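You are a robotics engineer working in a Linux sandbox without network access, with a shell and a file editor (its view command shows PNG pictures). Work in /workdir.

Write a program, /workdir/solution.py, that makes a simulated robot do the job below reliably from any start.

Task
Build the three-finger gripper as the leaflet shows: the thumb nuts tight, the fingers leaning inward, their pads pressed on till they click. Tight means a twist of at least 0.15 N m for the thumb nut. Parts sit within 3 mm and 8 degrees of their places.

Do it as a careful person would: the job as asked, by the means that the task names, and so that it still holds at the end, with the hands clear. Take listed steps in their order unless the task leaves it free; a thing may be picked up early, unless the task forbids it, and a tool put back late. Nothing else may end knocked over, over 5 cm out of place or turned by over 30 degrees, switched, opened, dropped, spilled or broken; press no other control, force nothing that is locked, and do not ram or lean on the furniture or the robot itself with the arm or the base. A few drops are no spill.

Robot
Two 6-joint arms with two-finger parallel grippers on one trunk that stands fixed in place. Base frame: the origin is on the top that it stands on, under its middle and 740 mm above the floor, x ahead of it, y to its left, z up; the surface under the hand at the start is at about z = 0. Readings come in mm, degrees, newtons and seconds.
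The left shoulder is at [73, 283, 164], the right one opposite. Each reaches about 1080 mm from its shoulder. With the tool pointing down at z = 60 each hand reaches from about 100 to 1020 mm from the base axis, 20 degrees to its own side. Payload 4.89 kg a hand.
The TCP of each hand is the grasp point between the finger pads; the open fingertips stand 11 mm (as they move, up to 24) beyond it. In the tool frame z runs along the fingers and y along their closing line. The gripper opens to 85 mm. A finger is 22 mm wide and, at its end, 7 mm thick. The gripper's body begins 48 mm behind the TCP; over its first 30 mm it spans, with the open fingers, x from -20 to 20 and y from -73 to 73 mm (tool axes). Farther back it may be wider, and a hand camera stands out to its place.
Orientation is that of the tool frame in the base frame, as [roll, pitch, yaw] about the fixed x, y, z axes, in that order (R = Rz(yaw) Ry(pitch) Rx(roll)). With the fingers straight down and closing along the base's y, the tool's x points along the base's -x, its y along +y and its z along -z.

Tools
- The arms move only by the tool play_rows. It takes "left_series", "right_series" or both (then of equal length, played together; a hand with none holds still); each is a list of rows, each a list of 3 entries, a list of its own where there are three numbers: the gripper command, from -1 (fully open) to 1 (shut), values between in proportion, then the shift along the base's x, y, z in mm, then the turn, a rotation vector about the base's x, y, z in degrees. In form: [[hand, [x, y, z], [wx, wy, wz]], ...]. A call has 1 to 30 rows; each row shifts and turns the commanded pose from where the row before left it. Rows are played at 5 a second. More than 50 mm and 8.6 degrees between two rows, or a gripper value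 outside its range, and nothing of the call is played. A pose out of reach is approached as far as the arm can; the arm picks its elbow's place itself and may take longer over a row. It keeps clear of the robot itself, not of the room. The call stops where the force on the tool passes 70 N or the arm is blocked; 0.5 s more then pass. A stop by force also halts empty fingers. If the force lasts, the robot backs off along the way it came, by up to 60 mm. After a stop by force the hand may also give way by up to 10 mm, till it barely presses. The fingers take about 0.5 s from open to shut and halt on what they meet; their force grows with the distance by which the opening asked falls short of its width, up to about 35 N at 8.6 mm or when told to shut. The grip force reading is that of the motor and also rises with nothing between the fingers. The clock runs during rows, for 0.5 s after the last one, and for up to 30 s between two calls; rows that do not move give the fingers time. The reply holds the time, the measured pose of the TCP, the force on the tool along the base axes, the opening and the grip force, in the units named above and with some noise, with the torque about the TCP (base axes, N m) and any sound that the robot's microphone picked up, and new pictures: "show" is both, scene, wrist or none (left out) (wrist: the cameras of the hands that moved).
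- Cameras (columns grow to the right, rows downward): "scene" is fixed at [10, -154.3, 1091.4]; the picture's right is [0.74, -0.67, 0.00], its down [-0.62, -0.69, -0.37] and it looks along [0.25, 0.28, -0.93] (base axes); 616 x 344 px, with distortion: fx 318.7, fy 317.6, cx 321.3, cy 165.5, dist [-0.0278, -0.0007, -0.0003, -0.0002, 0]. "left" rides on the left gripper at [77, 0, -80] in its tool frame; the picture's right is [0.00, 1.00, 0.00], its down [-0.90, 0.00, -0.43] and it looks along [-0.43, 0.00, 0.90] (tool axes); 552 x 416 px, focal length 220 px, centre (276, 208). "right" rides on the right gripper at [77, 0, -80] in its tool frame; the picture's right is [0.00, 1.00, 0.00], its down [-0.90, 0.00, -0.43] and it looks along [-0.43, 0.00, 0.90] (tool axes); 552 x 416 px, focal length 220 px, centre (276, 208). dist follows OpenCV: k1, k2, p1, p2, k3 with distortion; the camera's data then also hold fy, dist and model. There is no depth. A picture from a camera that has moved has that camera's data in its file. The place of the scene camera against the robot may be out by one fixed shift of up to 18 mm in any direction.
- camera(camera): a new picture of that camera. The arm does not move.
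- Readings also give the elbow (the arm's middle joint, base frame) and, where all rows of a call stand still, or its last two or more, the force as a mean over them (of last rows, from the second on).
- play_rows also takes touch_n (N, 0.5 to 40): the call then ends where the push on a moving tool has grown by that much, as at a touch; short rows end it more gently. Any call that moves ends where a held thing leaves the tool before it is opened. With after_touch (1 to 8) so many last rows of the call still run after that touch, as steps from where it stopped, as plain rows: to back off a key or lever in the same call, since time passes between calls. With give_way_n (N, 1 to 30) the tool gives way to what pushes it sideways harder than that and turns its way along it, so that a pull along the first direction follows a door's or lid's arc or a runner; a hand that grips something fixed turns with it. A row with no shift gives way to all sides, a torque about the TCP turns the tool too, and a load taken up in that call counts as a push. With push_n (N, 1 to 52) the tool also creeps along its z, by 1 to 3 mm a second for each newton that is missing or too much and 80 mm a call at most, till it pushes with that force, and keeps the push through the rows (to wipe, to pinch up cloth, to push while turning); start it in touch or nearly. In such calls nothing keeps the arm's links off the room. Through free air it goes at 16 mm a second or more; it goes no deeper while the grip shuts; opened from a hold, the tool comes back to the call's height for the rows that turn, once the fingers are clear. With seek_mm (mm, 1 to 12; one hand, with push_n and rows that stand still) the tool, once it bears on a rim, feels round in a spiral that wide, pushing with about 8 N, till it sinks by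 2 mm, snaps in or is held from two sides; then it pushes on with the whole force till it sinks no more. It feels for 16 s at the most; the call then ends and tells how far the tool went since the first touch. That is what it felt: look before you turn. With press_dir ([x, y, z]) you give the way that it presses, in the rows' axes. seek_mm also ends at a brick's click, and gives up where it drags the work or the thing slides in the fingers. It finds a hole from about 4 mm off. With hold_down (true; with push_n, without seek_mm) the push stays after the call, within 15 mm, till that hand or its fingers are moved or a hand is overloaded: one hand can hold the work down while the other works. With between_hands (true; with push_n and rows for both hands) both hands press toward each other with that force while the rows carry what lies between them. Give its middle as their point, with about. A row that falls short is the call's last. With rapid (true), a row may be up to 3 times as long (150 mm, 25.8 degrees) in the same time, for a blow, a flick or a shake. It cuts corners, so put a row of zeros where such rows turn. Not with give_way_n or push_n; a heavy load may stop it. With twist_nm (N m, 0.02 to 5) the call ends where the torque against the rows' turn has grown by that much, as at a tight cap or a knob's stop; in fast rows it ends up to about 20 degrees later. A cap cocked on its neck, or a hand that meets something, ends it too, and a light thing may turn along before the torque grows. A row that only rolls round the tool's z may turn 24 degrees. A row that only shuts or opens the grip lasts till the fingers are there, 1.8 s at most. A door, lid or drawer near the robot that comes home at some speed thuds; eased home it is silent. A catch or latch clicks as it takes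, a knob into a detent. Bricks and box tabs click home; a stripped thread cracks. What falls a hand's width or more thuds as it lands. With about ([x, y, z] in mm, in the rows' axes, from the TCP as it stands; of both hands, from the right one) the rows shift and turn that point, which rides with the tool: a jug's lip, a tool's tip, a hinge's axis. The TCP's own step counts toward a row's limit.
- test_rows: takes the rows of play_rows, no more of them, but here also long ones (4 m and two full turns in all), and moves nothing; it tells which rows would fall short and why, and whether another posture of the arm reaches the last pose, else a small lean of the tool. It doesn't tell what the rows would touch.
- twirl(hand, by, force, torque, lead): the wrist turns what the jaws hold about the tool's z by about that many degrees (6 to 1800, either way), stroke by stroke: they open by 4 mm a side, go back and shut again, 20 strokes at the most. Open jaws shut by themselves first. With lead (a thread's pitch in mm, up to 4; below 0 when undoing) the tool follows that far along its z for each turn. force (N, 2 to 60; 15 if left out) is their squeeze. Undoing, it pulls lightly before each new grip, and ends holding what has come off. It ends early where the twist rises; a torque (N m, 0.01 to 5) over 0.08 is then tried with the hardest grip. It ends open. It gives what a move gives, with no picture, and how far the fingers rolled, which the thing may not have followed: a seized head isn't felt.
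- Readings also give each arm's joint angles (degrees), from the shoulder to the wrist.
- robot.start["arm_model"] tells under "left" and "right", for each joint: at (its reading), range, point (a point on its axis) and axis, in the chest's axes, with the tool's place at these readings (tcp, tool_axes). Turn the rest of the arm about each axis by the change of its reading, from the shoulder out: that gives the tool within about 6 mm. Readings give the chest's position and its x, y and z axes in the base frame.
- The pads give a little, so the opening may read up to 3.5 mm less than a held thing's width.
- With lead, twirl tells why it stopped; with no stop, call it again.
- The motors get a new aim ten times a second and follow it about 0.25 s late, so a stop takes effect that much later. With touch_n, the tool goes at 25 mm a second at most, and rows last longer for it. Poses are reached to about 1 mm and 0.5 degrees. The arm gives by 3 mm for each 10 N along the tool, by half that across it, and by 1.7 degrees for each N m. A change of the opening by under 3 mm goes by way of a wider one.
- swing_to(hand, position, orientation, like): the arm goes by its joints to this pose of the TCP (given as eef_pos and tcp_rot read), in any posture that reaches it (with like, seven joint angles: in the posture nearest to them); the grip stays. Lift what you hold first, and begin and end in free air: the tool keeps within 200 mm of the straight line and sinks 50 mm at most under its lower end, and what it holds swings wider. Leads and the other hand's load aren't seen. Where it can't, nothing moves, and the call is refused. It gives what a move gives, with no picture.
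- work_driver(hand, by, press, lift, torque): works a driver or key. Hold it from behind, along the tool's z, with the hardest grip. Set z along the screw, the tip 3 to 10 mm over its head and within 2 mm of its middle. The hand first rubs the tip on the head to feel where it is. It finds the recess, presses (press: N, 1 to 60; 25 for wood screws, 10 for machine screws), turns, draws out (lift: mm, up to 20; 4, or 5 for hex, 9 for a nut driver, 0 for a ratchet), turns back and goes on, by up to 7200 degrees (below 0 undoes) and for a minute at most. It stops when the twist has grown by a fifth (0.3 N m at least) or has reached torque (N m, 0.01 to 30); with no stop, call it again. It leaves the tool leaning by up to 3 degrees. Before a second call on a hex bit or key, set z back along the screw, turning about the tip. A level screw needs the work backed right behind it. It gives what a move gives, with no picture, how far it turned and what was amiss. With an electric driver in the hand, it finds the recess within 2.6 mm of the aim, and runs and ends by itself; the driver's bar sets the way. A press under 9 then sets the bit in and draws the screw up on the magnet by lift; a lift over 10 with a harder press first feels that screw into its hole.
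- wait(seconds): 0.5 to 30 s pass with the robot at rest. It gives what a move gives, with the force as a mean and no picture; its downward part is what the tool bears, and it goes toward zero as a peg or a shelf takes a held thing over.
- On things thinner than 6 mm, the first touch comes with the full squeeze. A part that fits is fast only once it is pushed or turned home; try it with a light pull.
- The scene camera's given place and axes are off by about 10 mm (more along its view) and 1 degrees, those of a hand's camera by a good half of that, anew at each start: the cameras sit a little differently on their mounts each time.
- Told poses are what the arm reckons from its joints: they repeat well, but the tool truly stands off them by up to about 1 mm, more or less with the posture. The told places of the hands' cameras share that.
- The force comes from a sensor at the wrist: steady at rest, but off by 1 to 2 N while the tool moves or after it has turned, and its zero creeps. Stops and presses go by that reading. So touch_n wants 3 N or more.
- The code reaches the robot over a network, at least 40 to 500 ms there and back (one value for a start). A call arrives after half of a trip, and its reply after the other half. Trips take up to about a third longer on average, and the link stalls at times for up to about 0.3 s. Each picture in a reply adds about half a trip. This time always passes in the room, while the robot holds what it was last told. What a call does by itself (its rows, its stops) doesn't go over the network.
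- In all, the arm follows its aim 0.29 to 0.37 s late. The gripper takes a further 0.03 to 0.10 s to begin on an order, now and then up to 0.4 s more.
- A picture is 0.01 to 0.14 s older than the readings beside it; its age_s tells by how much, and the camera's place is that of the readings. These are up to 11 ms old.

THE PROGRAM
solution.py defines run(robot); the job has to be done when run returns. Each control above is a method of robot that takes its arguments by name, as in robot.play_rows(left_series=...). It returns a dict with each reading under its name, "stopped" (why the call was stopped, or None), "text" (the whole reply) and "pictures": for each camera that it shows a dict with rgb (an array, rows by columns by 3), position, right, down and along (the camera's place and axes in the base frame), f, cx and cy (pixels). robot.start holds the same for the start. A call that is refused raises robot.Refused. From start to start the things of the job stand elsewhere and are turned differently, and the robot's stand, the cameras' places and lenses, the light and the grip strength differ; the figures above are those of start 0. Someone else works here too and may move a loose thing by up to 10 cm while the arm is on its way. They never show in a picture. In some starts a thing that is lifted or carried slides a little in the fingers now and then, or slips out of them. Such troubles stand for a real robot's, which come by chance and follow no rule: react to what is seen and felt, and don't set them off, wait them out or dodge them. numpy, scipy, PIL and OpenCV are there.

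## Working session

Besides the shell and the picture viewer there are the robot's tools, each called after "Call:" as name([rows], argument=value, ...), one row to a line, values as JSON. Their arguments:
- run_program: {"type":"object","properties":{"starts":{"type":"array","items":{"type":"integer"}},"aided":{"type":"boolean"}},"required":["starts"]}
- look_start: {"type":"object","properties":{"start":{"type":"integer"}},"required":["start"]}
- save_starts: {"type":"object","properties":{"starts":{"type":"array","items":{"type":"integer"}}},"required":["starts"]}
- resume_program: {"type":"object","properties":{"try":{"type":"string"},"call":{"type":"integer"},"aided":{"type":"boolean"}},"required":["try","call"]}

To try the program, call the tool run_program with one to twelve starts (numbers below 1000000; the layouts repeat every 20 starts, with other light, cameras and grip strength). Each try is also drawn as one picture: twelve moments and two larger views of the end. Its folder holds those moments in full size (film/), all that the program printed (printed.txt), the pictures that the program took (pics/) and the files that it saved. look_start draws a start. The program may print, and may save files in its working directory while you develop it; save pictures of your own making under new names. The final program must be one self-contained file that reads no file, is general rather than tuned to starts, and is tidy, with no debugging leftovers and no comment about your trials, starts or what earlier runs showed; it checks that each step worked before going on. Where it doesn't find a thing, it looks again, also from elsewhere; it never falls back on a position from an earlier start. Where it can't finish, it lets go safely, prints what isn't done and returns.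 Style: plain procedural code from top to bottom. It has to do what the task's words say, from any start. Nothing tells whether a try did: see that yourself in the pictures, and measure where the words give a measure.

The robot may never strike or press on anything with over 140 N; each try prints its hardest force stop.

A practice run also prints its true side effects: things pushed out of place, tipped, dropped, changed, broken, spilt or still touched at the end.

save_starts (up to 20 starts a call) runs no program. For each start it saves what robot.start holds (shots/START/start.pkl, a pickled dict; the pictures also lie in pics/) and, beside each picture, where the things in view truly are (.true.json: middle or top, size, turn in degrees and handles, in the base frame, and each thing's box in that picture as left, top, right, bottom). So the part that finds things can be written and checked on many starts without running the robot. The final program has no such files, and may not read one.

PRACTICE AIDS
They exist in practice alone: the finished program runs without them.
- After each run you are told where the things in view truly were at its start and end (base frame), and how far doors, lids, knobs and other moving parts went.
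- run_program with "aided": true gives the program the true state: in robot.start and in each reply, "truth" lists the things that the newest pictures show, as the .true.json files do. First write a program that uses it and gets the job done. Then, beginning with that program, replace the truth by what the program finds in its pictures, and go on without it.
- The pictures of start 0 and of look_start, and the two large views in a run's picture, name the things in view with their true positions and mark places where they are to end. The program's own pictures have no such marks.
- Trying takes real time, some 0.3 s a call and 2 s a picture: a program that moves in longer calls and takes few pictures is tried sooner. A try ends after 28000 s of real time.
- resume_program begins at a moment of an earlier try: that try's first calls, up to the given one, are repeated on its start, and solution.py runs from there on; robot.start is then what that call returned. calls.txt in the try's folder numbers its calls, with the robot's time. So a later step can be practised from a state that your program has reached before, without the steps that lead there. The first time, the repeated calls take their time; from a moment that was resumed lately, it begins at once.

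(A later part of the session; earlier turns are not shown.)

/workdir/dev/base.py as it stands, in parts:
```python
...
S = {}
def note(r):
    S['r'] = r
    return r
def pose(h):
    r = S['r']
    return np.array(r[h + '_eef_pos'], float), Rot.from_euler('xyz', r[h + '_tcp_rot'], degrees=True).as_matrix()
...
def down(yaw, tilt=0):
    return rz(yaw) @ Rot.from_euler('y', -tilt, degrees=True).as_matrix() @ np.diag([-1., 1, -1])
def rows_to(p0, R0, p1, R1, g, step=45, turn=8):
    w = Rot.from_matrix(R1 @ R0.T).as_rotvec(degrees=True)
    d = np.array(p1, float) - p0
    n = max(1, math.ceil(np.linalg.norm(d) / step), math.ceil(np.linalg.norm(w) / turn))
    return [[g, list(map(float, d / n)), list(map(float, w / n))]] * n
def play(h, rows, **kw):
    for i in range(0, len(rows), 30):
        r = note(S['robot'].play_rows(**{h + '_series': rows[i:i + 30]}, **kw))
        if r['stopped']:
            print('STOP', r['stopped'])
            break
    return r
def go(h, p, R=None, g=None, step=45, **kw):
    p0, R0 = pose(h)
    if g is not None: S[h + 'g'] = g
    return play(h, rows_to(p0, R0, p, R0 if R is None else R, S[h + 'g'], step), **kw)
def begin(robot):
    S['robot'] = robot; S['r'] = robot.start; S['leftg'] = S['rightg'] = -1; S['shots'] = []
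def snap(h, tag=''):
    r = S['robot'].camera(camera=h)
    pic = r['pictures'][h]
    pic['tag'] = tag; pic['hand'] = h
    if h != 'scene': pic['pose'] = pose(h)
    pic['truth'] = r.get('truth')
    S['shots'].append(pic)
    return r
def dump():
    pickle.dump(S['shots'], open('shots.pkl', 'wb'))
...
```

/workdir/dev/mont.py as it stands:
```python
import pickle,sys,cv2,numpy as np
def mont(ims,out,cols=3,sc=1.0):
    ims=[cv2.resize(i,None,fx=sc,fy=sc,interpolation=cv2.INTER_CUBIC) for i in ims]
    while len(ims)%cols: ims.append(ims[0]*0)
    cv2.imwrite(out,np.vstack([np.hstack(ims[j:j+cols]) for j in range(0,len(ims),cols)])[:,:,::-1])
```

View /workdir/tmp/a.png

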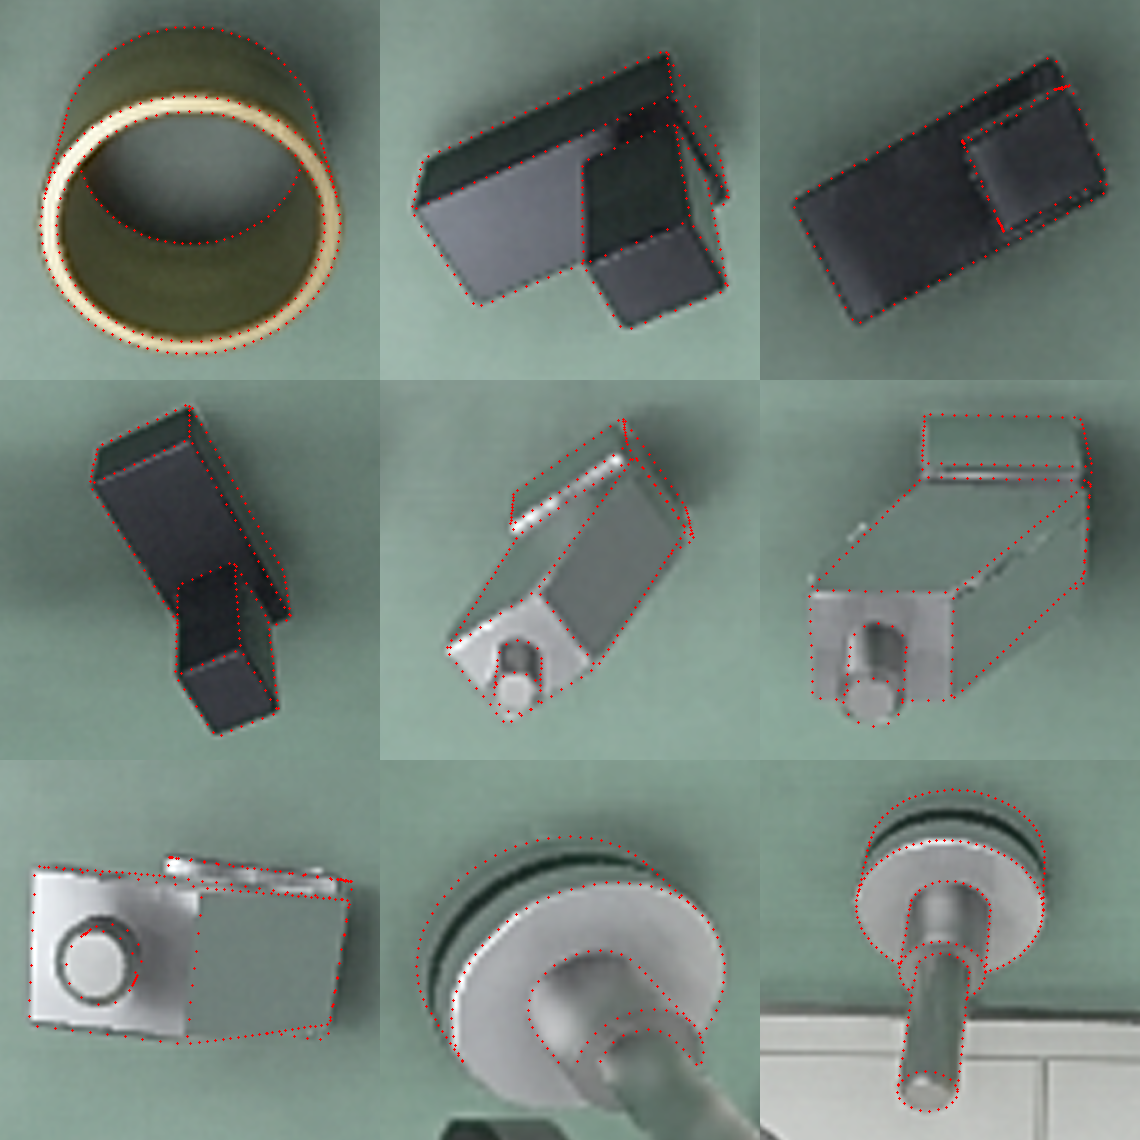

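Call:
run_program(starts=[1], aided=true)

```text
start 1: the program ran to its end; ended at 439 s after 226 calls; force stops 0; side effects: none; picture: runs/005_start1/film.png
truly, at the start (base frame, mm): gripper housing middle [327.0, 25.0, 35.0], turned -158.0 degrees; cylinder liner middle [387.0, 290.0, 14.0], turned -129.0 degrees; piston middle [454.0, 83.0, 26.0], turned 89.0 degrees; wedge cone middle [462.0, -44.0, 12.0], turned 51.0 degrees; cover plate middle [474.0, -171.0, 10.0], turned -62.0 degrees; sliding jaw middle [204.0, 119.0, 16.0], turned 116.0 degrees; gripper finger middle [460.0, 417.0, 26.0], turned -164.0 degrees; sliding jaw middle [219.0, 348.0, 16.0], turned -77.0 degrees; gripper finger middle [264.0, 375.0, 26.0], turned 173.0 degrees; sliding jaw middle [482.0, 16.0, 16.0], turned 43.0 degrees; gripper finger middle [476.0, 352.0, 26.0], turned 166.0 degrees; thumb nut middle [368.0, -355.0, 9.0], turned -179.0 degrees; finger pad middle [228.0, -294.0, 10.0], turned 97.0 degrees; thumb nut middle [251.0, -393.0, 9.0], turned -41.0 degrees; finger pad middle [473.0, -347.0, 10.0], turned -42.0 degrees; thumb nut middle [432.0, -269.0, 9.0], turned -141.0 degrees
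truly, at the end (base frame, mm): gripper housing middle [327.0, 25.0, 35.0], turned -158.0 degrees; cylinder liner middle [387.0, 289.0, 14.0], turned -130.0 degrees; piston middle [453.0, 82.0, 26.0], turned 89.0 degrees; wedge cone middle [462.0, -44.0, 12.0], turned 49.0 degrees; cover plate middle [473.0, -166.0, 10.0], turned -64.0 degrees; sliding jaw middle [205.0, 120.0, 16.0], turned 116.0 degrees; gripper finger middle [460.0, 417.0, 26.0], turned -164.0 degrees; sliding jaw middle [219.0, 348.0, 16.0], turned -77.0 degrees; gripper finger middle [264.0, 375.0, 26.0], turned 173.0 degrees; sliding jaw middle [482.0, 16.0, 16.0], turned 43.0 degrees; gripper finger middle [476.0, 351.0, 26.0], turned 166.0 degrees; thumb nut middle [368.0, -355.0, 9.0], turned -178.0 degrees; finger pad middle [228.0, -294.0, 10.0], turned 97.0 degrees; thumb nut middle [251.0, -393.0, 9.0], turned -41.0 degrees; finger pad middle [474.0, -347.0, 10.0], turned -42.0 degrees; thumb nut middle [432.0, -269.0, 9.0], turned -141.0 degrees
liner 43.5 38.1 [-0.2, -0.2, 0.0]
{'name': 'cylinder liner', 'centre': [379.0, 0.0, 315.0], 'size': [44.0, 44.0, 28.0], 'yaw': -129.0, 'tilt': 0, 'foot_top_z': [301.0, 329.0]} [379.7   0.4 330.5]
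finger 18.1 38.4 [3.4, -1.5, -1.6]
{'name': 'gripper finger', 'centre': [382.0, 0.0, 326.0], 'size': [18.0, 31.0, 52.0], 'yaw': -90.0, 'tilt': 0, 'foot_top_z': [300.0, 352.0]} [381.4   0.5 330.3]
jaw 9.9 38.5 [-1.4, 0.7, 3.3]
{'name': 'sliding jaw', 'centre': [381.0, 1.0, 309.0], 'size': [16.0, 34.0, 32.0], 'yaw': 90.0, 'tilt': 0, 'foot_top_z': [294.0, 325.0]} [379.7   0.5 330. ]
piston 9.9 38.5 [0.5, 0.2, 2.2]
{'name': 'piston', 'centre': [380.0, 0.0, 304.0], 'size': [37.0, 37.0, 52.0], 'yaw': 89.0, 'tilt': 1, 'foot_top_z': [278.0, 331.0]} [379.7  -0.  330. ]
cone 19.6 38.9 [-0.1, 0.2, 0.2]
{'name': 'wedge cone', 'centre': [380.0, 0.0, 311.0], 'size': [32.0, 32.0, 24.0], 'yaw': 50.0, 'tilt': 0, 'foot_top_z': [298.0, 323.0]} [ 3.800e+02 -1.000e-01  3.304e+02]
nut 20.9 38.9 [-0.3, 0.0, 1.5]
{'name': 'thumb nut', 'centre': [380.0, 0.0, 312.0], 'size': [21.0, 21.0, 18.0], 'yaw': -178.0, 'tilt': 1, 'foot_top_z': [302.0, 321.0]} [ 3.798e+02 -2.000e-01  3.291e+02]
pad 16.8 38.3 [-0.9, -0.3, 1.1]
{'name': 'finger pad', 'centre': [381.0, 0.0, 314.0], 'size': [17.0, 17.0, 19.0], 'yaw': -42.0, 'tilt': 1, 'foot_top_z': [304.0, 324.0]} [3.802e+02 1.000e-01 3.305e+02]
plate 28.4 38.9 [-0.5, 0.5, 1.2]
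{'name': 'cover plate', 'centre': [379.0, 5.0, 310.0], 'size': [96.0, 88.0, 19.0], 'yaw': -62.0, 'tilt': 0, 'foot_top_z': [300.0, 320.0]} [3.792e+02 3.000e-01 3.300e+02]
```

```bash
cd /workdir; python3 -c "
import sys;sys.path.insert(0,'dev')
from mont import *
s=pickle.load(open('runs/005_start1/shots.pkl','rb'))
def proj(p,X):
    d=np.array(X)-p['position']; z=d@p['along']; return p['cx']+p['f']*(d@p['right'])/z,p['cy']+p['f']*(d@p['down'])/z
def crop(p,X,r):
    u,v=proj(p,X); return cv2.resize(cv2.getRectSubPix((255*(p['rgb']/255)**.65).astype(np.uint8),(2*r,2*r),(float(u),float(v))),(330,330),interpolation=cv2.INTER_CUBIC)
def get(p): return max(p['truth'],key=lambda t:t['centre'][2])['centre']
L=[p for p in s if p['tag'].endswith('side')]
mont([crop(p,get(p),100 if 'plate' in p['tag'] else 36 if p['tag'][:3] in ('nut','pad','con') else 56) for p in L],'tmp/a.png',4,1)
L=[p for p in s if p['tag'].endswith('held')][::2]
mont([(255*(p['rgb']/255)**.8).astype(np.uint8)[150:350,176:376] for p in L],'tmp/b.png',4,1.7)
"
```

```text
(no output)
```

View /workdir/tmp/a.png

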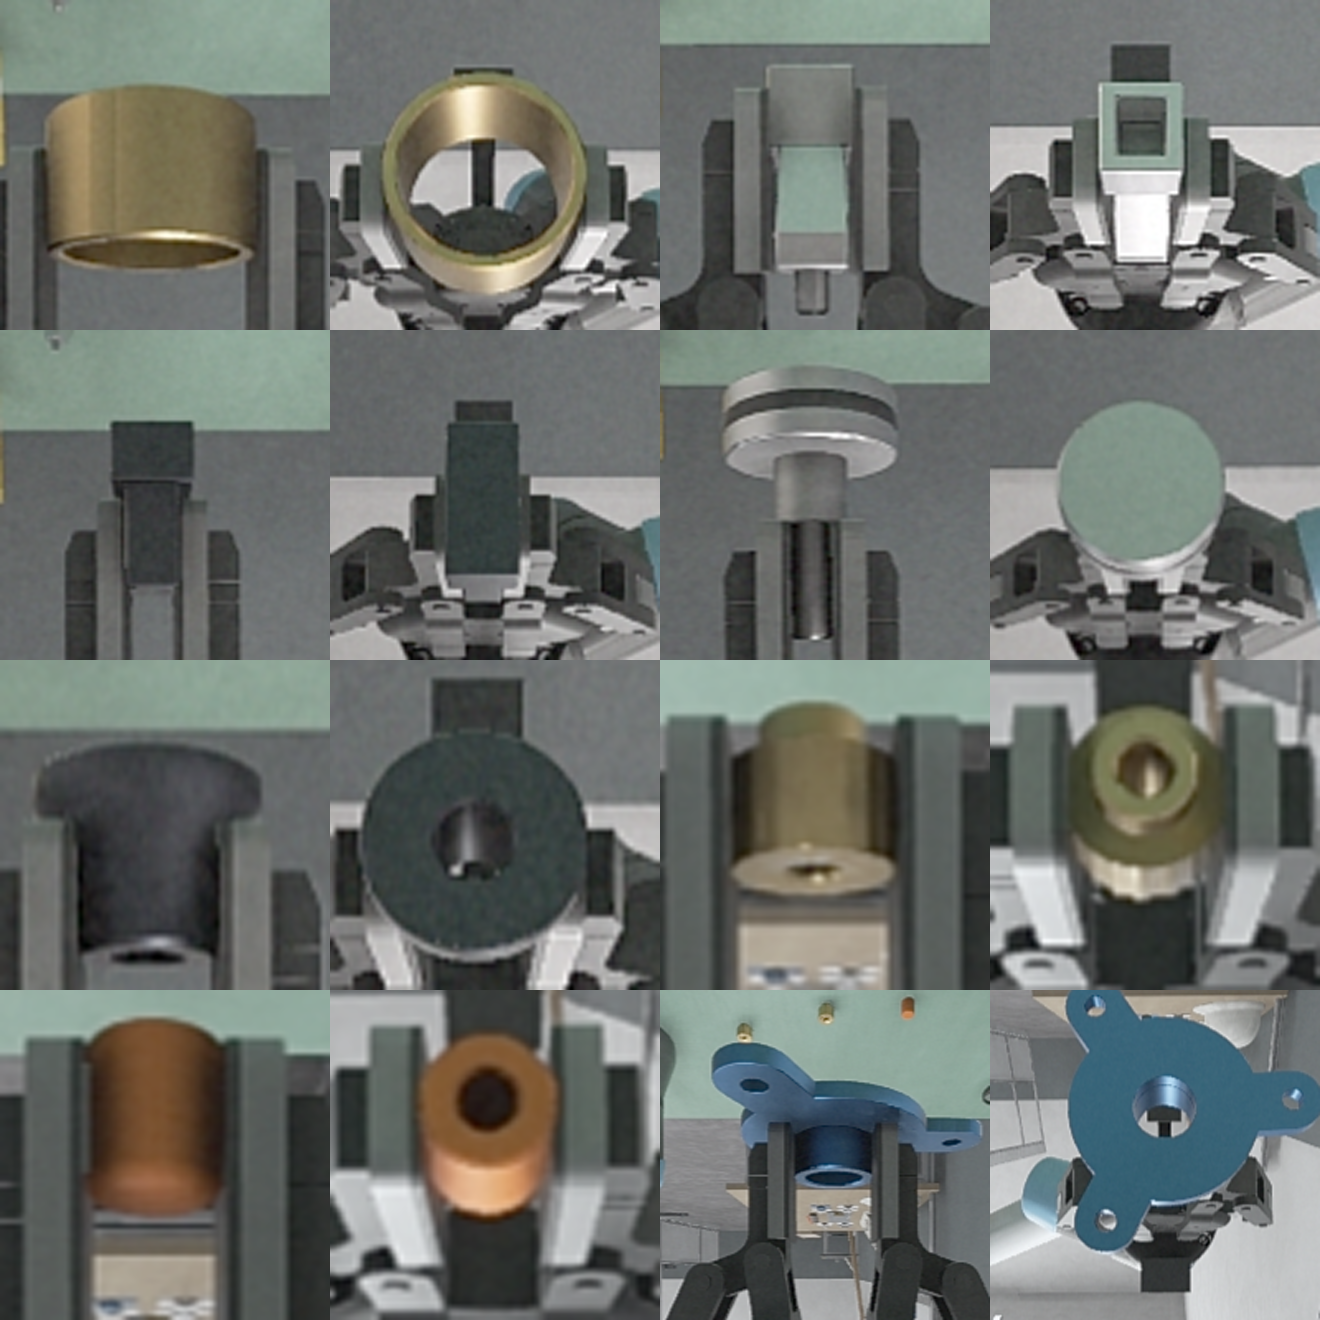

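View /workdir/tmp/b.png

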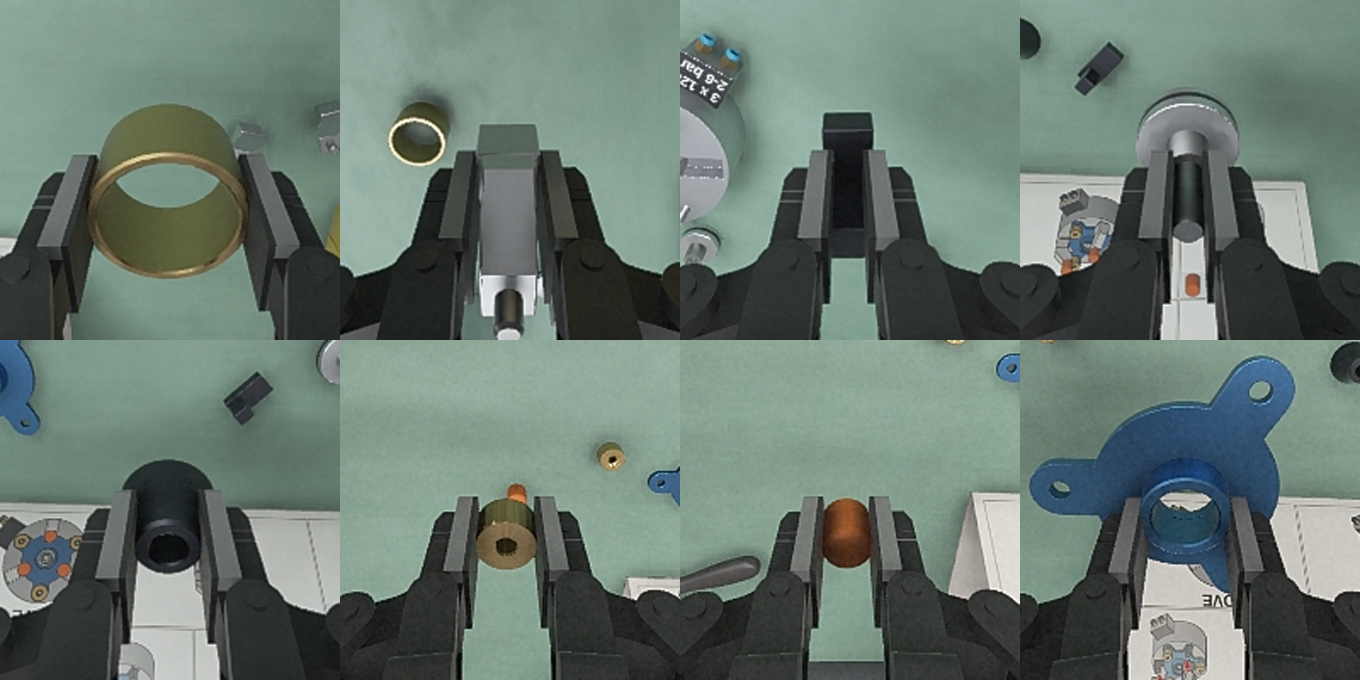

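```bash
cd /workdir; cat > dev/e4.py <<'EOF'
import time
def test(h, *wps, g=-0.0):
    p0, R0 = pose(h); rows = []
    for p, R in wps:
        rows += rows_to(p0, R0, p, R, g, 2000, 170); p0, R0 = np.array(p, float), R
    return S['robot'].test_rows(**{h + '_series': rows})
def run(robot):
    begin(robot)
    go('left', [400, 300, 330]); go('right', [400, -500, 330])
    t=time.time()
    for p, yaw in [([264,375,40],0),([264,375,40],-90),([400,0,40],0),([100,0,40],0),([100,0,40],90),([100,0,40],-90),([300,-300,40],0),([400,0,40],150)]:
        r = test('left', (p[:2]+[200], down(yaw)), (p, down(yaw)))
        print(p, yaw, {k: v for k, v in r.items() if k != 'truth'})
    print(time.time()-t)
    for p in ([350,100,150],[350,100,100],[300,0,150],[300.5,0,150],[301,0,150]):
        r=go('left', p, down(30)); print(p, r['left_eef_pos'], r['left_tcp_rot'], r['left_joint angles'])
        for i in range(2):
            r=note(robot.wait(seconds=0.5)); print('   wait', r['left_eef_pos'], r['left_tcp_rot'], r['left_force'])
        for i in range(2):
            r=play('left',[[-1,[0,0,0],[0,0,0]]]); print('   zero', r['left_eef_pos'], r['left_tcp_rot'], r['left_force'])
    for i in range(3):
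        r=play('left',[[-1,[0,0,0],[0,0,0]]],show='wrist'); print(r['left_eef_pos'], r['left_tcp_rot'],{k:v for k,v in r['pictures']['left'].items() if k!='rgb'})
    for g in (-0.5,0,0.25,0.5,0.75,1):
        r=play('left',[[g,[0,0,0],[0,0,0]]]); print(g, r['left_grip_width'], r['left_grip_force'], r['time']); snap('left','g%s'%g)
    print([k for k in r])
    dump()
EOF
cat dev/base.py dev/e4.py > solution.py; python3 -c "
import cv2,numpy as np,json,glob
ims=[cv2.resize(cv2.imread(f'shots/{i}/pics/000_right.png'),None,fx=.5,fy=.5,interpolation=cv2.INTER_AREA) for i in range(20)]
cv2.imwrite('tmp/a.png',np.vstack([np.hstack(ims[j:j+5]) for j in range(0,20,5)]))
for i in range(20):
    o={}
    for f in glob.glob(f'shots/{i}/pics/*.true.json'):
        for t in json.load(open(f))['things']:
            if t['name'].split()[-1] in('leaflet','bin','glass'): o[t['name']]=t['centre'][:2],t['yaw']
    if o: print(i,o)
"
```

```text
6 {'leaflet': ([684.0, -108.0], -92.0), 'parts bin': ([668.0, 420.0], -90.0)}
8 {'parts bin': ([668.0, 520.0], -90.0)}
18 {'magnifying glass': ([638.0, -570.0], -70.0), 'leaflet': ([637.0, -69.0], -91.0)}
```

Call:
run_program(starts=[1], aided=true)

```text
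start 1: the program ran to its end; ended at 61 s after 50 calls; force stops 0; side effects: none; picture: runs/006_start1/film.png
truly, at the start (base frame, mm): gripper housing middle [327.0, 25.0, 35.0], turned -158.0 degrees; cylinder liner middle [387.0, 290.0, 14.0], turned -129.0 degrees; piston middle [454.0, 83.0, 26.0], turned 89.0 degrees; wedge cone middle [462.0, -44.0, 12.0], turned 51.0 degrees; cover plate middle [474.0, -171.0, 10.0], turned -62.0 degrees; sliding jaw middle [204.0, 119.0, 16.0], turned 116.0 degrees; gripper finger middle [460.0, 417.0, 26.0], turned -164.0 degrees; sliding jaw middle [219.0, 348.0, 16.0], turned -77.0 degrees; gripper finger middle [264.0, 375.0, 26.0], turned 173.0 degrees; sliding jaw middle [482.0, 16.0, 16.0], turned 43.0 degrees; gripper finger middle [476.0, 352.0, 26.0], turned 166.0 degrees; thumb nut middle [368.0, -355.0, 9.0], turned -179.0 degrees; finger pad middle [228.0, -294.0, 10.0], turned 97.0 degrees; thumb nut middle [251.0, -393.0, 9.0], turned -41.0 degrees; finger pad middle [473.0, -347.0, 10.0], turned -42.0 degrees; thumb nut middle [432.0, -269.0, 9.0], turned -141.0 degrees
truly, at the end (base frame, mm): gripper housing middle [327.0, 25.0, 35.0], turned -158.0 degrees; cylinder liner middle [387.0, 290.0, 14.0], turned -129.0 degrees; wedge cone middle [462.0, -44.0, 12.0], turned 51.0 degrees; cover plate middle [474.0, -171.0, 10.0], turned -62.0 degrees; sliding jaw middle [204.0, 119.0, 16.0], turned 116.0 degrees; sliding jaw middle [219.0, 348.0, 16.0], turned -77.0 degrees; gripper finger middle [264.0, 375.0, 26.0], turned 173.0 degrees; sliding jaw middle [482.0, 16.0, 16.0], turned 43.0 degrees; thumb nut middle [368.0, -355.0, 9.0], turned -179.0 degrees; finger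 pad middle [228.0, -294.0, 10.0], turned 97.0 degrees; thumb nut middle [251.0, -393.0, 9.0], turned -41.0 degrees; finger pad middle [473.0, -347.0, 10.0], turned -42.0 degrees; thumb nut middle [432.0, -269.0, 9.0], turned -141.0 degrees; finger pad middle [235.0, -112.0, 10.0], turned -106.0 degrees; leaflet middle [682.0, -29.0, 133.0], turned -93.0 degrees; magnifying glass middle [688.0, -520.0, 9.0], turned -70.0 degrees
1, 0.5]
[300, 0, 150] [300.2, -0.4, 149.6] [-179.9, 0.2, -150.3] [44.3, 3.5, 0.0, 116.6, 120.3, 90.2, 74.0]
   wait [300.5, -0.4, 149.8] [-179.8, 0.1, -150.3] [-1.1, 0.5, 0.2]
   wait [300.5, -0.4, 149.8] [-179.8, 0.1, -150.3] [-1.0, 0.6, 0.5]
   zero [300.5, -0.4, 149.8] [-179.8, 0.1, -150.3] [-1.3, 0.7, 0.0]
   zero [300.5, -0.4, 149.8] [-179.8, 0.1, -150.3] [-1.3, 0.5, 0.6]
[300.5, 0, 150] [300.3, 0.4, 149.9] [-179.8, 0.1, -149.8] [44.1, 3.3, 0.0, 116.8, 120.3, 90.0, 74.3]
   wait [300.3, 0.4, 149.8] [-179.8, 0.1, -149.8] [-1.4, 0.3, 0.3]
   wait [300.3, 0.4, 149.8] [-179.8, 0.1, -149.8] [-1.1, 0.6, 0.2]
   zero [300.3, 0.4, 149.8] [-179.8, 0.1, -149.8] [-1.3, 0.6, 0.2]
   zero [300.3, 0.4, 149.8] [-179.8, 0.1, -149.8] [-1.0, 0.2, 0.2]
[301, 0, 150] [300.6, -0.4, 149.8] [179.6, -0.3, -149.8] [44.1, 3.7, 0.0, 116.2, 119.4, 89.8, 74.2]
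   wait [300.7, -0.4, 149.8] [179.6, -0.3, -149.8] [-1.3, -0.1, 0.3]
   wait [300.7, -0.4, 149.8] [179.6, -0.3, -149.8] [-1.0, 0.2, 0.0]
   zero [300.7, -0.4, 149.8] [179.6, -0.3, -149.8] [-0.7, 0.3, 0.5]
   zero [300.7, -0.4, 149.8] [179.6, -0.3, -149.8] [-0.5, 0.3, 0.2]
[300.7, -0.4, 149.8] [179.6, -0.3, -149.8] {'position': array([234.9, -39.5, 230.8]), 'right': array([-0.5018,  0.8649,  0.0086]), 'down': array([0.7843, 0.4507, 0.4264]), 'along': array([ 0.365 ,  0.2207, -0.9045]), 'f': 220.0, 'cx': 276.0, 'cy': 208.0, 'age_s': 0.046}
[300.7, -0.4, 149.8] [179.6, -0.3, -149.8] {'position': array([234.9, -39.5, 230.8]), 'right': array([-0.5018,  0.8649,  0.0086]), 'down': array([0.7843, 0.4507, 0.4264]), 'along': array([ 0.365 ,  0.2207, -0.9045]), 'f': 220.0, 'cx': 276.0, 'cy': 208.0, 'age_s': 0.021}
[300.7, -0.4, 149.8] [179.6, -0.3, -149.8] {'position': array([234.9, -39.5, 230.8]), 'right': array([-0.5018,  0.8649,  0.0086]), 'down': array([0.7843, 0.4507, 0.4264]), 'along': array([ 0.365 ,  0.2207, -0.9045]), 'f': 220.0, 'cx': 276.0, 'cy': 208.0, 'age_s': 0.052}
-0.5 64.4 0.0 49.4
0 42.4 0.0 51.5
0.25 32.3 0.1 53.8
0.5 21.1 0.0 55.8
0.75 10.4 0.1 57.9
1 0.0 28.7 60.0
['stopped', 'text', 'time', 'left_eef_pos', 'left_tcp_rot', 'left_force', 'left_mean force', 'left_wrist_torque', 'left_grip_width', 'left_grip_force', 'left_joint angles', 'left_elbow', 'right_eef_pos', 'right_tcp_rot', 'right_force', 'right_mean force', 'right_wrist_torque', 'right_grip_width', 'right_grip_force', 'right_joint angles', 'right_elbow', "left joints allow a turn about the tool's z of", 'chest position', 'chest axes', 'truth', 'pictures']
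```

View /workdir/tmp/a.png

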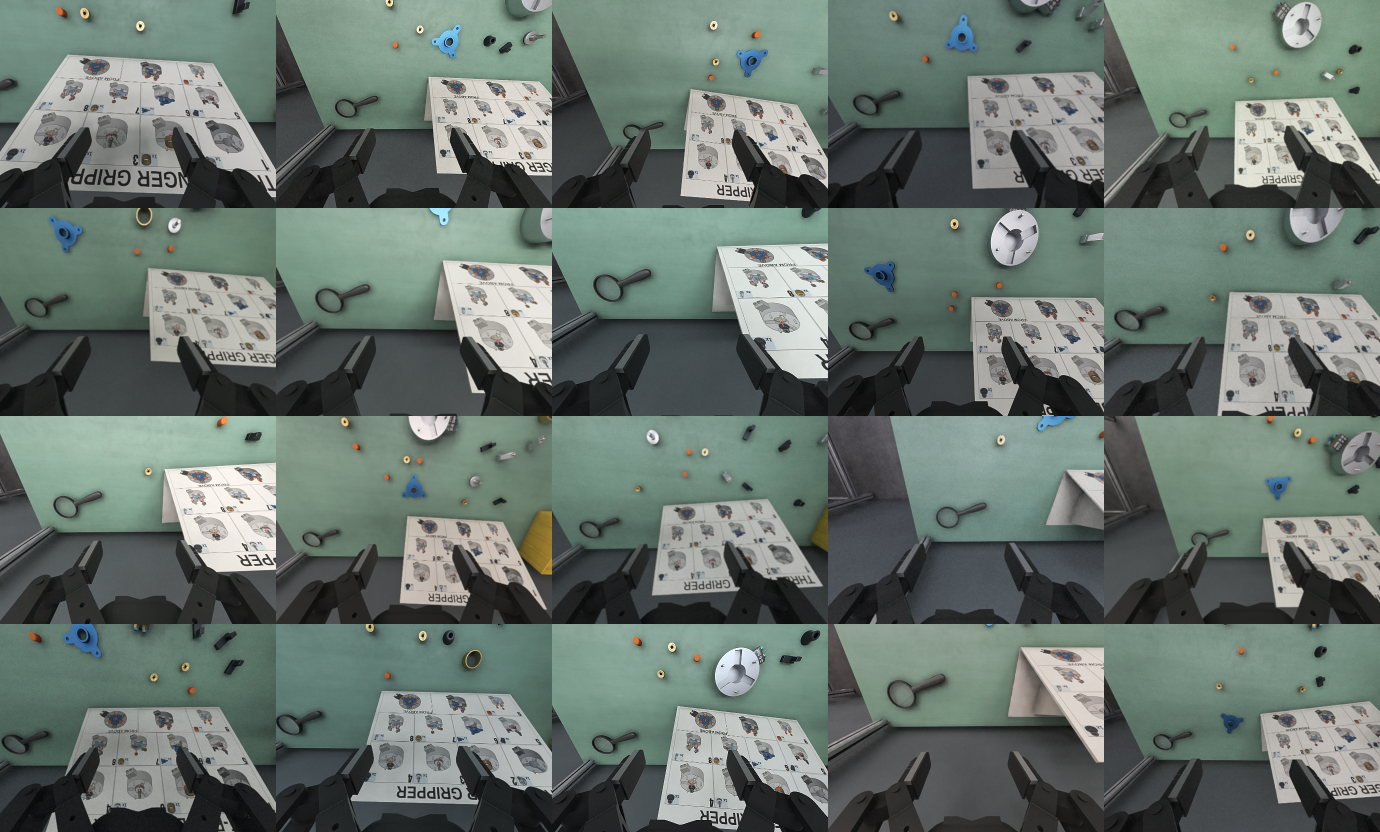

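```bash
cd /workdir; head -34 runs/006_start1/printed.txt
```

```text
[264, 375, 40] 0 {'stopped': None, 'text': "left hand would fall short: row 2 (row 2: the arm would meet the robot's body; short by 66.0 mm and 0.0 degrees; no clear posture reaches the last pose from here; it does with the tool turned by [-11.0, 11.0, 0.0] degrees about the base axes)", 'left hand would fall short': "row 2 (row 2: the arm would meet the robot's body; short by 66.0 mm and 0.0 degrees; no clear posture reaches the last pose from here; it does with the tool turned by [-11.0, 11.0, 0.0] degrees about the base axes)", 'pictures': {}}
[264, 375, 40] -90 {'stopped': None, 'text': "left hand would fall short: row 2 (row 2: the arm would meet the robot's body; short by 26.0 mm and 0.0 degrees; no clear posture reaches the last pose from here; it does with the tool turned by [0.0, 15.0, 0.0] degrees about the base axes)", 'left hand would fall short': "row 2 (row 2: the arm would meet the robot's body; short by 26.0 mm and 0.0 degrees; no clear posture reaches the last pose from here; it does with the tool turned by [0.0, 15.0, 0.0] degrees about the base axes)", 'pictures': {}}
[400, 0, 40] 0 {'stopped': None, 'text': 'every row is in reach', 'every row is in reach': '', 'pictures': {}}
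[100, 0, 40] 0 {'stopped': None, 'text': "left hand would fall short: row 2 (row 2: the arm would meet the robot's body; short by 24.0 mm and 0.0 degrees; no clear posture reaches the last pose from here; it does with the tool turned by [-15.0, 0.0, 0.0] degrees about the base axes)", 'left hand would fall short': "row 2 (row 2: the arm would meet the robot's body; short by 24.0 mm and 0.0 degrees; no clear posture reaches the last pose from here; it does with the tool turned by [-15.0, 0.0, 0.0] degrees about the base axes)", 'pictures': {}}
[100, 0, 40] 90 {'stopped': None, 'text': "left hand would fall short: row 2 (row 2: the arm would meet the robot's body; short by 21.0 mm and 0.0 degrees; no clear posture reaches the last pose from here; it does with the tool turned by [0.0, 30.0, 0.0] degrees about the base axes)", 'left hand would fall short': "row 2 (row 2: the arm would meet the robot's body; short by 21.0 mm and 0.0 degrees; no clear posture reaches the last pose from here; it does with the tool turned by [0.0, 30.0, 0.0] degrees about the base axes)", 'pictures': {}}
[100, 0, 40] -90 {'stopped': None, 'text': "left hand would fall short: row 2 (row 2: the arm would meet the robot's body; short by 21.0 mm and 0.0 degrees; no clear posture reaches the last pose from here; it does with the tool turned by [0.0, 30.0, 0.0] degrees about the base axes)", 'left hand would fall short': "row 2 (row 2: the arm would meet the robot's body; short by 21.0 mm and 0.0 degrees; no clear posture reaches the last pose from here; it does with the tool turned by [0.0, 30.0, 0.0] degrees about the base axes)", 'pictures': {}}
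[300, -300, 40] 0 {'stopped': None, 'text': 'left hand would fall short: row 2 (row 2: the arm would meet the other arm; short by 89.0 mm and 0.0 degrees; no clear posture reaches the last pose from here; it does with the tool turned by [-11.0, 11.0, 0.0] degrees about the base axes)', 'left hand would fall short': 'row 2 (row 2: the arm would meet the other arm; short by 89.0 mm and 0.0 degrees; no clear posture reaches the last pose from here; it does with the tool turned by [-11.0, 11.0, 0.0] degrees about the base axes)', 'pictures': {}}
[400, 0, 40] 150 {'stopped': None, 'text': 'left hand would fall short: row 1, 2 (row 1: joint 6 at its end (1 is at the shoulder); short by 21.0 mm and 9.0 degrees; another posture of the arm reaches the last pose)', 'left hand would fall short': 'row 1, 2 (row 1: joint 6 at its end (1 is at the shoulder); short by 21.0 mm and 9.0 degrees; another posture of the arm reaches the last pose)', 'pictures': {}}
2.256182909011841
[350, 100, 150] [350.1, 99.7, 150.1] [-180.0, 0.0, -149.9] [29.8, -3.9, 0.0, 123.9, 120.0, 90.0, 59.9]
   wait [349.6, 100.0, 149.6] [-179.8, 0.0, -149.9] [-0.8, -0.2, 0.3]
   wait [349.6, 100.0, 149.6] [-179.8, 0.0, -149.9] [-0.8, 0.0, 0.5]
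   zero [349.6, 100.0, 149.6] [-179.8, 0.0, -149.9] [-1.1, 0.0, 0.4]
   zero [349.6, 100.0, 149.6] [-179.8, 0.0, -149.9] [-1.0, 0.0, 0.1]
[350, 100, 100] [350.3, 99.9, 100.4] [179.6, 0.0, -149.9] [29.9, 0.9, 0.0, 127.9, 128.5, 90.2, 60.0]
   wait [350.2, 100.2, 100.5] [179.7, 0.0, -149.9] [-0.8, 0.3, 0.4]
   wait [350.2, 100.1, 100.4] [179.7, 0.0, -149.9] [-1.1, 0.2, 0.5]
   zero [350.2, 100.2, 100.4] [179.7, 0.0, -149.9] [-1.1, 0.2, 0.6]
   zero [350.2, 100.2, 100.4] [179.7, 0.0, -149.9] [-1.1, 0.1, 0.5]
[300, 0, 150] [300.2, -0.4, 149.6] [-179.9, 0.2, -150.3] [44.3, 3.5, 0.0, 116.6, 120.3, 90.2, 74.0]
   wait [300.5, -0.4, 149.8] [-179.8, 0.1, -150.3] [-1.1, 0.5, 0.2]
   wait [300.5, -0.4, 149.8] [-179.8, 0.1, -150.3] [-1.0, 0.6, 0.5]
   zero [300.5, -0.4, 149.8] [-179.8, 0.1, -150.3] [-1.3, 0.7, 0.0]
   zero [300.5, -0.4, 149.8] [-179.8, 0.1, -150.3] [-1.3, 0.5, 0.6]
[300.5, 0, 150] [300.3, 0.4, 149.9] [-179.8, 0.1, -149.8] [44.1, 3.3, 0.0, 116.8, 120.3, 90.0, 74.3]
   wait [300.3, 0.4, 149.8] [-179.8, 0.1, -149.8] [-1.4, 0.3, 0.3]
   wait [300.3, 0.4, 149.8] [-179.8, 0.1, -149.8] [-1.1, 0.6, 0.2]
   zero [300.3, 0.4, 149.8] [-179.8, 0.1, -149.8] [-1.3, 0.6, 0.2]
   zero [300.3, 0.4, 149.8] [-179.8, 0.1, -149.8] [-1.0, 0.2, 0.2]
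[301, 0, 150] [300.6, -0.4, 149.8] [179.6, -0.3, -149.8] [44.1, 3.7, 0.0, 116.2, 119.4, 89.8, 74.2]
   wait [300.7, -0.4, 149.8] [179.6, -0.3, -149.8] [-1.3, -0.1, 0.3]
   wait [300.7, -0.4, 149.8] [179.6, -0.3, -149.8] [-1.0, 0.2, 0.0]
   zero [300.7, -0.4, 149.8] [179.6, -0.3, -149.8] [-0.7, 0.3, 0.5]
   zero [300.7, -0.4, 149.8] [179.6, -0.3, -149.8] [-0.5, 0.3, 0.2]
```

```bash
cd /workdir; cat > dev/e5.py <<'EOF'
def run(robot):
    begin(robot)
    go('left', [400, 300, 330]); go('right', [400, -500, 330])
    go('left', [380,180,150], down(0))
    note(robot.wait(seconds=.5))
    p0,R0=pose('left'); c=np.zeros(3)
    def st(d,n=1,**kw):
        nonlocal c
        r=play('left',[[-1,d,[0,0,0]]]*n,**kw); c=c+np.array(d)*n
        p,R=pose('left'); note(robot.wait(seconds=.5)); p2,R2=pose('left')
        print(d,n,kw,(p-p0-c).round(1),Rot.from_matrix(R@R0.T).as_rotvec(degrees=True).round(1),'|',(p2-p0-c).round(1),Rot.from_matrix(R2@R0.T).as_rotvec(degrees=True).round(1))
    for i in range(5): st([0,0,10]); st([0,0,-10])
    for i in range(6): st([0,0,-3])
    for i in range(6): st([0.3,0,0])
    for i in range(4): st([0.05,0,0])
    for i in range(4): st([-1,0,0])
    for i in range(4): st([0,0,-.5],10)
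    for i in range(4): st([0,0,-2],3,touch_n=5)
EOF
cat dev/base.py dev/e5.py > solution.py
```

```text
(no output)
```

Call:
run_program(starts=[1], aided=true)

```text
start 1: the program ran to its end; ended at 120 s after 80 calls; force stops 0; side effects: none; picture: runs/007_start1/film.png
truly, at the start (base frame, mm): gripper housing middle [327.0, 25.0, 35.0], turned -158.0 degrees; cylinder liner middle [387.0, 290.0, 14.0], turned -129.0 degrees; piston middle [454.0, 83.0, 26.0], turned 89.0 degrees; wedge cone middle [462.0, -44.0, 12.0], turned 51.0 degrees; cover plate middle [474.0, -171.0, 10.0], turned -62.0 degrees; sliding jaw middle [204.0, 119.0, 16.0], turned 116.0 degrees; gripper finger middle [460.0, 417.0, 26.0], turned -164.0 degrees; sliding jaw middle [219.0, 348.0, 16.0], turned -77.0 degrees; gripper finger middle [264.0, 375.0, 26.0], turned 173.0 degrees; sliding jaw middle [482.0, 16.0, 16.0], turned 43.0 degrees; gripper finger middle [476.0, 352.0, 26.0], turned 166.0 degrees; thumb nut middle [368.0, -355.0, 9.0], turned -179.0 degrees; finger pad middle [228.0, -294.0, 10.0], turned 97.0 degrees; thumb nut middle [251.0, -393.0, 9.0], turned -41.0 degrees; finger pad middle [473.0, -347.0, 10.0], turned -42.0 degrees; thumb nut middle [432.0, -269.0, 9.0], turned -141.0 degrees
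truly, at the end (base frame, mm): gripper housing middle [327.0, 25.0, 35.0], turned -158.0 degrees; cylinder liner middle [387.0, 290.0, 14.0], turned -129.0 degrees; piston middle [454.0, 83.0, 26.0], turned 89.0 degrees; wedge cone middle [462.0, -44.0, 12.0], turned 51.0 degrees; cover plate middle [474.0, -171.0, 10.0], turned -62.0 degrees; sliding jaw middle [204.0, 119.0, 16.0], turned 116.0 degrees; gripper finger middle [460.0, 417.0, 26.0], turned -164.0 degrees; sliding jaw middle [219.0, 348.0, 16.0], turned -77.0 degrees; gripper finger middle [264.0, 375.0, 26.0], turned 173.0 degrees; sliding jaw middle [482.0, 16.0, 16.0], turned 43.0 degrees; gripper finger middle [476.0, 352.0, 26.0], turned 166.0 degrees; thumb nut middle [368.0, -355.0, 9.0], turned -179.0 degrees; finger pad middle [228.0, -294.0, 10.0], turned 97.0 degrees; thumb nut middle [251.0, -393.0, 9.0], turned -41.0 degrees; finger pad middle [473.0, -347.0, 10.0], turned -42.0 degrees; thumb nut middle [432.0, -269.0, 9.0], turned -141.0 degrees
0.3  0.   0. ] [0. 0. 0.] | [-0.3  0.   0. ] [0. 0. 0.]
[0, 0, 10] 1 {} [-0.5  0.1  0.4] [0. 0. 0.] | [-0.4  0.   0.3] [0. 0. 0.]
[0, 0, -10] 1 {} [-0.2  0.2  0.2] [0. 0. 0.] | [-0.2  0.2  0.2] [0. 0. 0.]
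[0, 0, 10] 1 {} [-0.5  0.1  0.3] [0. 0. 0.] | [-0.4  0.   0.3] [0. 0. 0.]
[0, 0, -10] 1 {} [-0.2  0.1  0.4] [0. 0. 0.] | [-0.3  0.1  0.5] [0. 0. 0.]
[0, 0, -3] 1 {} [-0.2  0.   0.1] [0. 0. 0.] | [-0.2  0.   0. ] [0. 0. 0.]
[0, 0, -3] 1 {} [-0.4 -0.1  0.1] [0. 0. 0.] | [-0.4 -0.1  0.1] [0. 0. 0.]
[0, 0, -3] 1 {} [-0.4  0.   0.3] [0. 0. 0.] | [-0.4  0.   0.3] [0. 0. 0.]
[0, 0, -3] 1 {} [-0.3  0.1  0. ] [0. 0. 0.] | [-0.3  0.1  0.1] [0. 0. 0.]
[0, 0, -3] 1 {} [-0.2 -0.1 -0.1] [0. 0. 0.] | [-0.2 -0.1 -0.1] [0. 0. 0.]
[0, 0, -3] 1 {} [ 0.   0.  -0.2] [0. 0. 0.] | [ 0.   0.  -0.3] [0. 0. 0.]
[0.3, 0, 0] 1 {} [-0.3  0.  -0.3] [0. 0. 0.] | [-0.3  0.  -0.3] [0. 0. 0.]
[0.3, 0, 0] 1 {} [-0.   0.2 -0.2] [0. 0. 0.] | [-0.   0.3 -0.2] [0. 0. 0.]
[0.3, 0, 0] 1 {} [-0.3  0.2 -0.2] [0. 0. 0.] | [-0.3  0.3 -0.2] [0. 0. 0.]
[0.3, 0, 0] 1 {} [-0.6  0.3 -0.2] [0. 0. 0.] | [-0.6  0.3 -0.2] [0. 0. 0.]
[0.3, 0, 0] 1 {} [ 0.4 -0.3 -0.3] [0. 0. 0.] | [ 0.4 -0.3 -0.2] [0. 0. 0.]
[0.3, 0, 0] 1 {} [ 0.1 -0.3 -0.2] [0. 0. 0.] | [ 0.1 -0.3 -0.3] [0. 0. 0.]
[0.05, 0, 0] 1 {} [ 0.  -0.3 -0.2] [0. 0. 0.] | [ 0.  -0.3 -0.2] [0. 0. 0.]
[0.05, 0, 0] 1 {} [-0.  -0.3 -0.3] [0. 0. 0.] | [-0.  -0.3 -0.2] [0. 0. 0.]
[0.05, 0, 0] 1 {} [-0.1 -0.3 -0.2] [0. 0. 0.] | [-0.1 -0.3 -0.2] [0. 0. 0.]
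[0.05, 0, 0] 1 {} [-0.1 -0.3 -0.2] [0. 0. 0.] | [-0.1 -0.3 -0.2] [0. 0. 0.]
[-1, 0, 0] 1 {} [ 0.1 -0.6 -0.3] [0. 0. 0.] | [ 0.1 -0.6 -0.3] [0. 0. 0.]
[-1, 0, 0] 1 {} [-0.3  0.  -0.2] [0. 0. 0.] | [-0.3  0.  -0.2] [0. 0. 0.]
[-1, 0, 0] 1 {} [ 0.6  0.  -0.2] [0. 0. 0.] | [ 0.7  0.  -0.2] [0. 0. 0.]
[-1, 0, 0] 1 {} [ 0.8 -0.4 -0.4] [0. 0. 0.] | [ 0.8 -0.4 -0.5] [0. 0. 0.]
[0, 0, -0.5] 10 {} [-0.2  0.   0.3] [0. 0. 0.] | [-0.2  0.   0.3] [0. 0. 0.]
[0, 0, -0.5] 10 {} [-0.4  0.1  0. ] [0. 0. 0.] | [-0.4  0.1  0. ] [0. 0. 0.]
[0, 0, -0.5] 10 {} [-0.2 -0.1 -0.4] [0. 0. 0.] | [-0.2 -0.1 -0.3] [0. 0. 0.]
[0, 0, -0.5] 10 {} [-0.2  0.  -0.2] [0. 0. 0.] | [-0.3  0.  -0.1] [0. 0. 0.]
[0, 0, -2] 3 {'touch_n': 5} [-0.1 -0.2 -0.3] [0. 0. 0.] | [-0.1 -0.3 -0.2] [0. 0. 0.]
[0, 0, -2] 3 {'touch_n': 5} [-0.1 -0.2 -0.3] [0. 0. 0.] | [-0.1 -0.2  0. ] [0. 0. 0.]
[0, 0, -2] 3 {'touch_n': 5} [-0.1 -0.1  0. ] [0. 0. 0.] | [-0.1  0.  -0.1] [0. 0. 0.]
[0, 0, -2] 3 {'touch_n': 5} [ 0.2 -0.1  0.3] [0. 0. 0.] | [ 0.2 -0.1  0.3] [0. 0. 0.]
```

```bash
cd /workdir; head -16 runs/007_start1/printed.txt
```

```text
[0, 0, 10] 1 {} [-0.4 -0.2  0.4] [0. 0. 0.] | [-0.3 -0.2  0.3] [0. 0. 0.]
[0, 0, -10] 1 {} [0.  0.2 0.2] [0. 0. 0.] | [-0.1  0.2  0.2] [0. 0. 0.]
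[0, 0, 10] 1 {} [-0.3  0.2  0.4] [0. 0. 0.] | [-0.3  0.1  0.3] [0. 0. 0.]
[0, 0, -10] 1 {} [0.  0.2 0.4] [0. 0. 0.] | [0.  0.2 0.4] [0. 0. 0.]
[0, 0, 10] 1 {} [-0.4 -0.2 -0.1] [0. 0. 0.] | [-0.3 -0.3 -0.2] [0. 0. 0.]
[0, 0, -10] 1 {} [-0.3  0.   0. ] [0. 0. 0.] | [-0.3  0.   0. ] [0. 0. 0.]
[0, 0, 10] 1 {} [-0.5  0.1  0.4] [0. 0. 0.] | [-0.4  0.   0.3] [0. 0. 0.]
[0, 0, -10] 1 {} [-0.2  0.2  0.2] [0. 0. 0.] | [-0.2  0.2  0.2] [0. 0. 0.]
[0, 0, 10] 1 {} [-0.5  0.1  0.3] [0. 0. 0.] | [-0.4  0.   0.3] [0. 0. 0.]
[0, 0, -10] 1 {} [-0.2  0.1  0.4] [0. 0. 0.] | [-0.3  0.1  0.5] [0. 0. 0.]
[0, 0, -3] 1 {} [-0.2  0.   0.1] [0. 0. 0.] | [-0.2  0.   0. ] [0. 0. 0.]
[0, 0, -3] 1 {} [-0.4 -0.1  0.1] [0. 0. 0.] | [-0.4 -0.1  0.1] [0. 0. 0.]
[0, 0, -3] 1 {} [-0.4  0.   0.3] [0. 0. 0.] | [-0.4  0.   0.3] [0. 0. 0.]
[0, 0, -3] 1 {} [-0.3  0.1  0. ] [0. 0. 0.] | [-0.3  0.1  0.1] [0. 0. 0.]
[0, 0, -3] 1 {} [-0.2 -0.1 -0.1] [0. 0. 0.] | [-0.2 -0.1 -0.1] [0. 0. 0.]
[0, 0, -3] 1 {} [ 0.   0.  -0.2] [0. 0. 0.] | [ 0.   0.  -0.3] [0. 0. 0.]
```

```bash
cd /workdir; cat > dev/e5.py <<'EOF'
def run(robot):
    begin(robot)
    go('left', [400, 300, 330]); go('right', [400, -500, 330])
    go('left', [380,180,150], down(0))
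    note(robot.wait(seconds=.5))
    p0,R0=pose('left'); c=np.zeros(3); L=[]; Rc=np.eye(3)
    rng=np.random.default_rng(0)
    def st(d,w=[0,0,0],tag=0):
        nonlocal c,Rc
        r=play('left',[[-1,list(map(float,d)),list(map(float,w))],[-1,[0,0,0],[0,0,0]]]); c=c+np.array(d); Rc=Rot.from_rotvec(w,degrees=True).as_matrix()@Rc
        p,R=pose('left')
        L.append([tag,*(p0+c),*p,*Rot.from_matrix(Rc).as_rotvec(degrees=True),*Rot.from_matrix(R@R0.T).as_rotvec(degrees=True)])
    for i in range(30): st([.181,.086,0],tag=0)
    for i in range(30): st([-.086,.181,0],tag=1)
    for i in range(30): st([0,0,.2],tag=2)
    for i in range(80): st(rng.uniform(-3,3,3)-c,tag=3)
    for i in range(20): st([0,0,0],[.15,0,0],tag=4)
    for i in range(20): st([0,0,0],[0,0,.15],tag=5)
    np.save('L.npy',np.array(L))
EOF
cat dev/base.py dev/e5.py > solution.py
```

```text
(no output)
```

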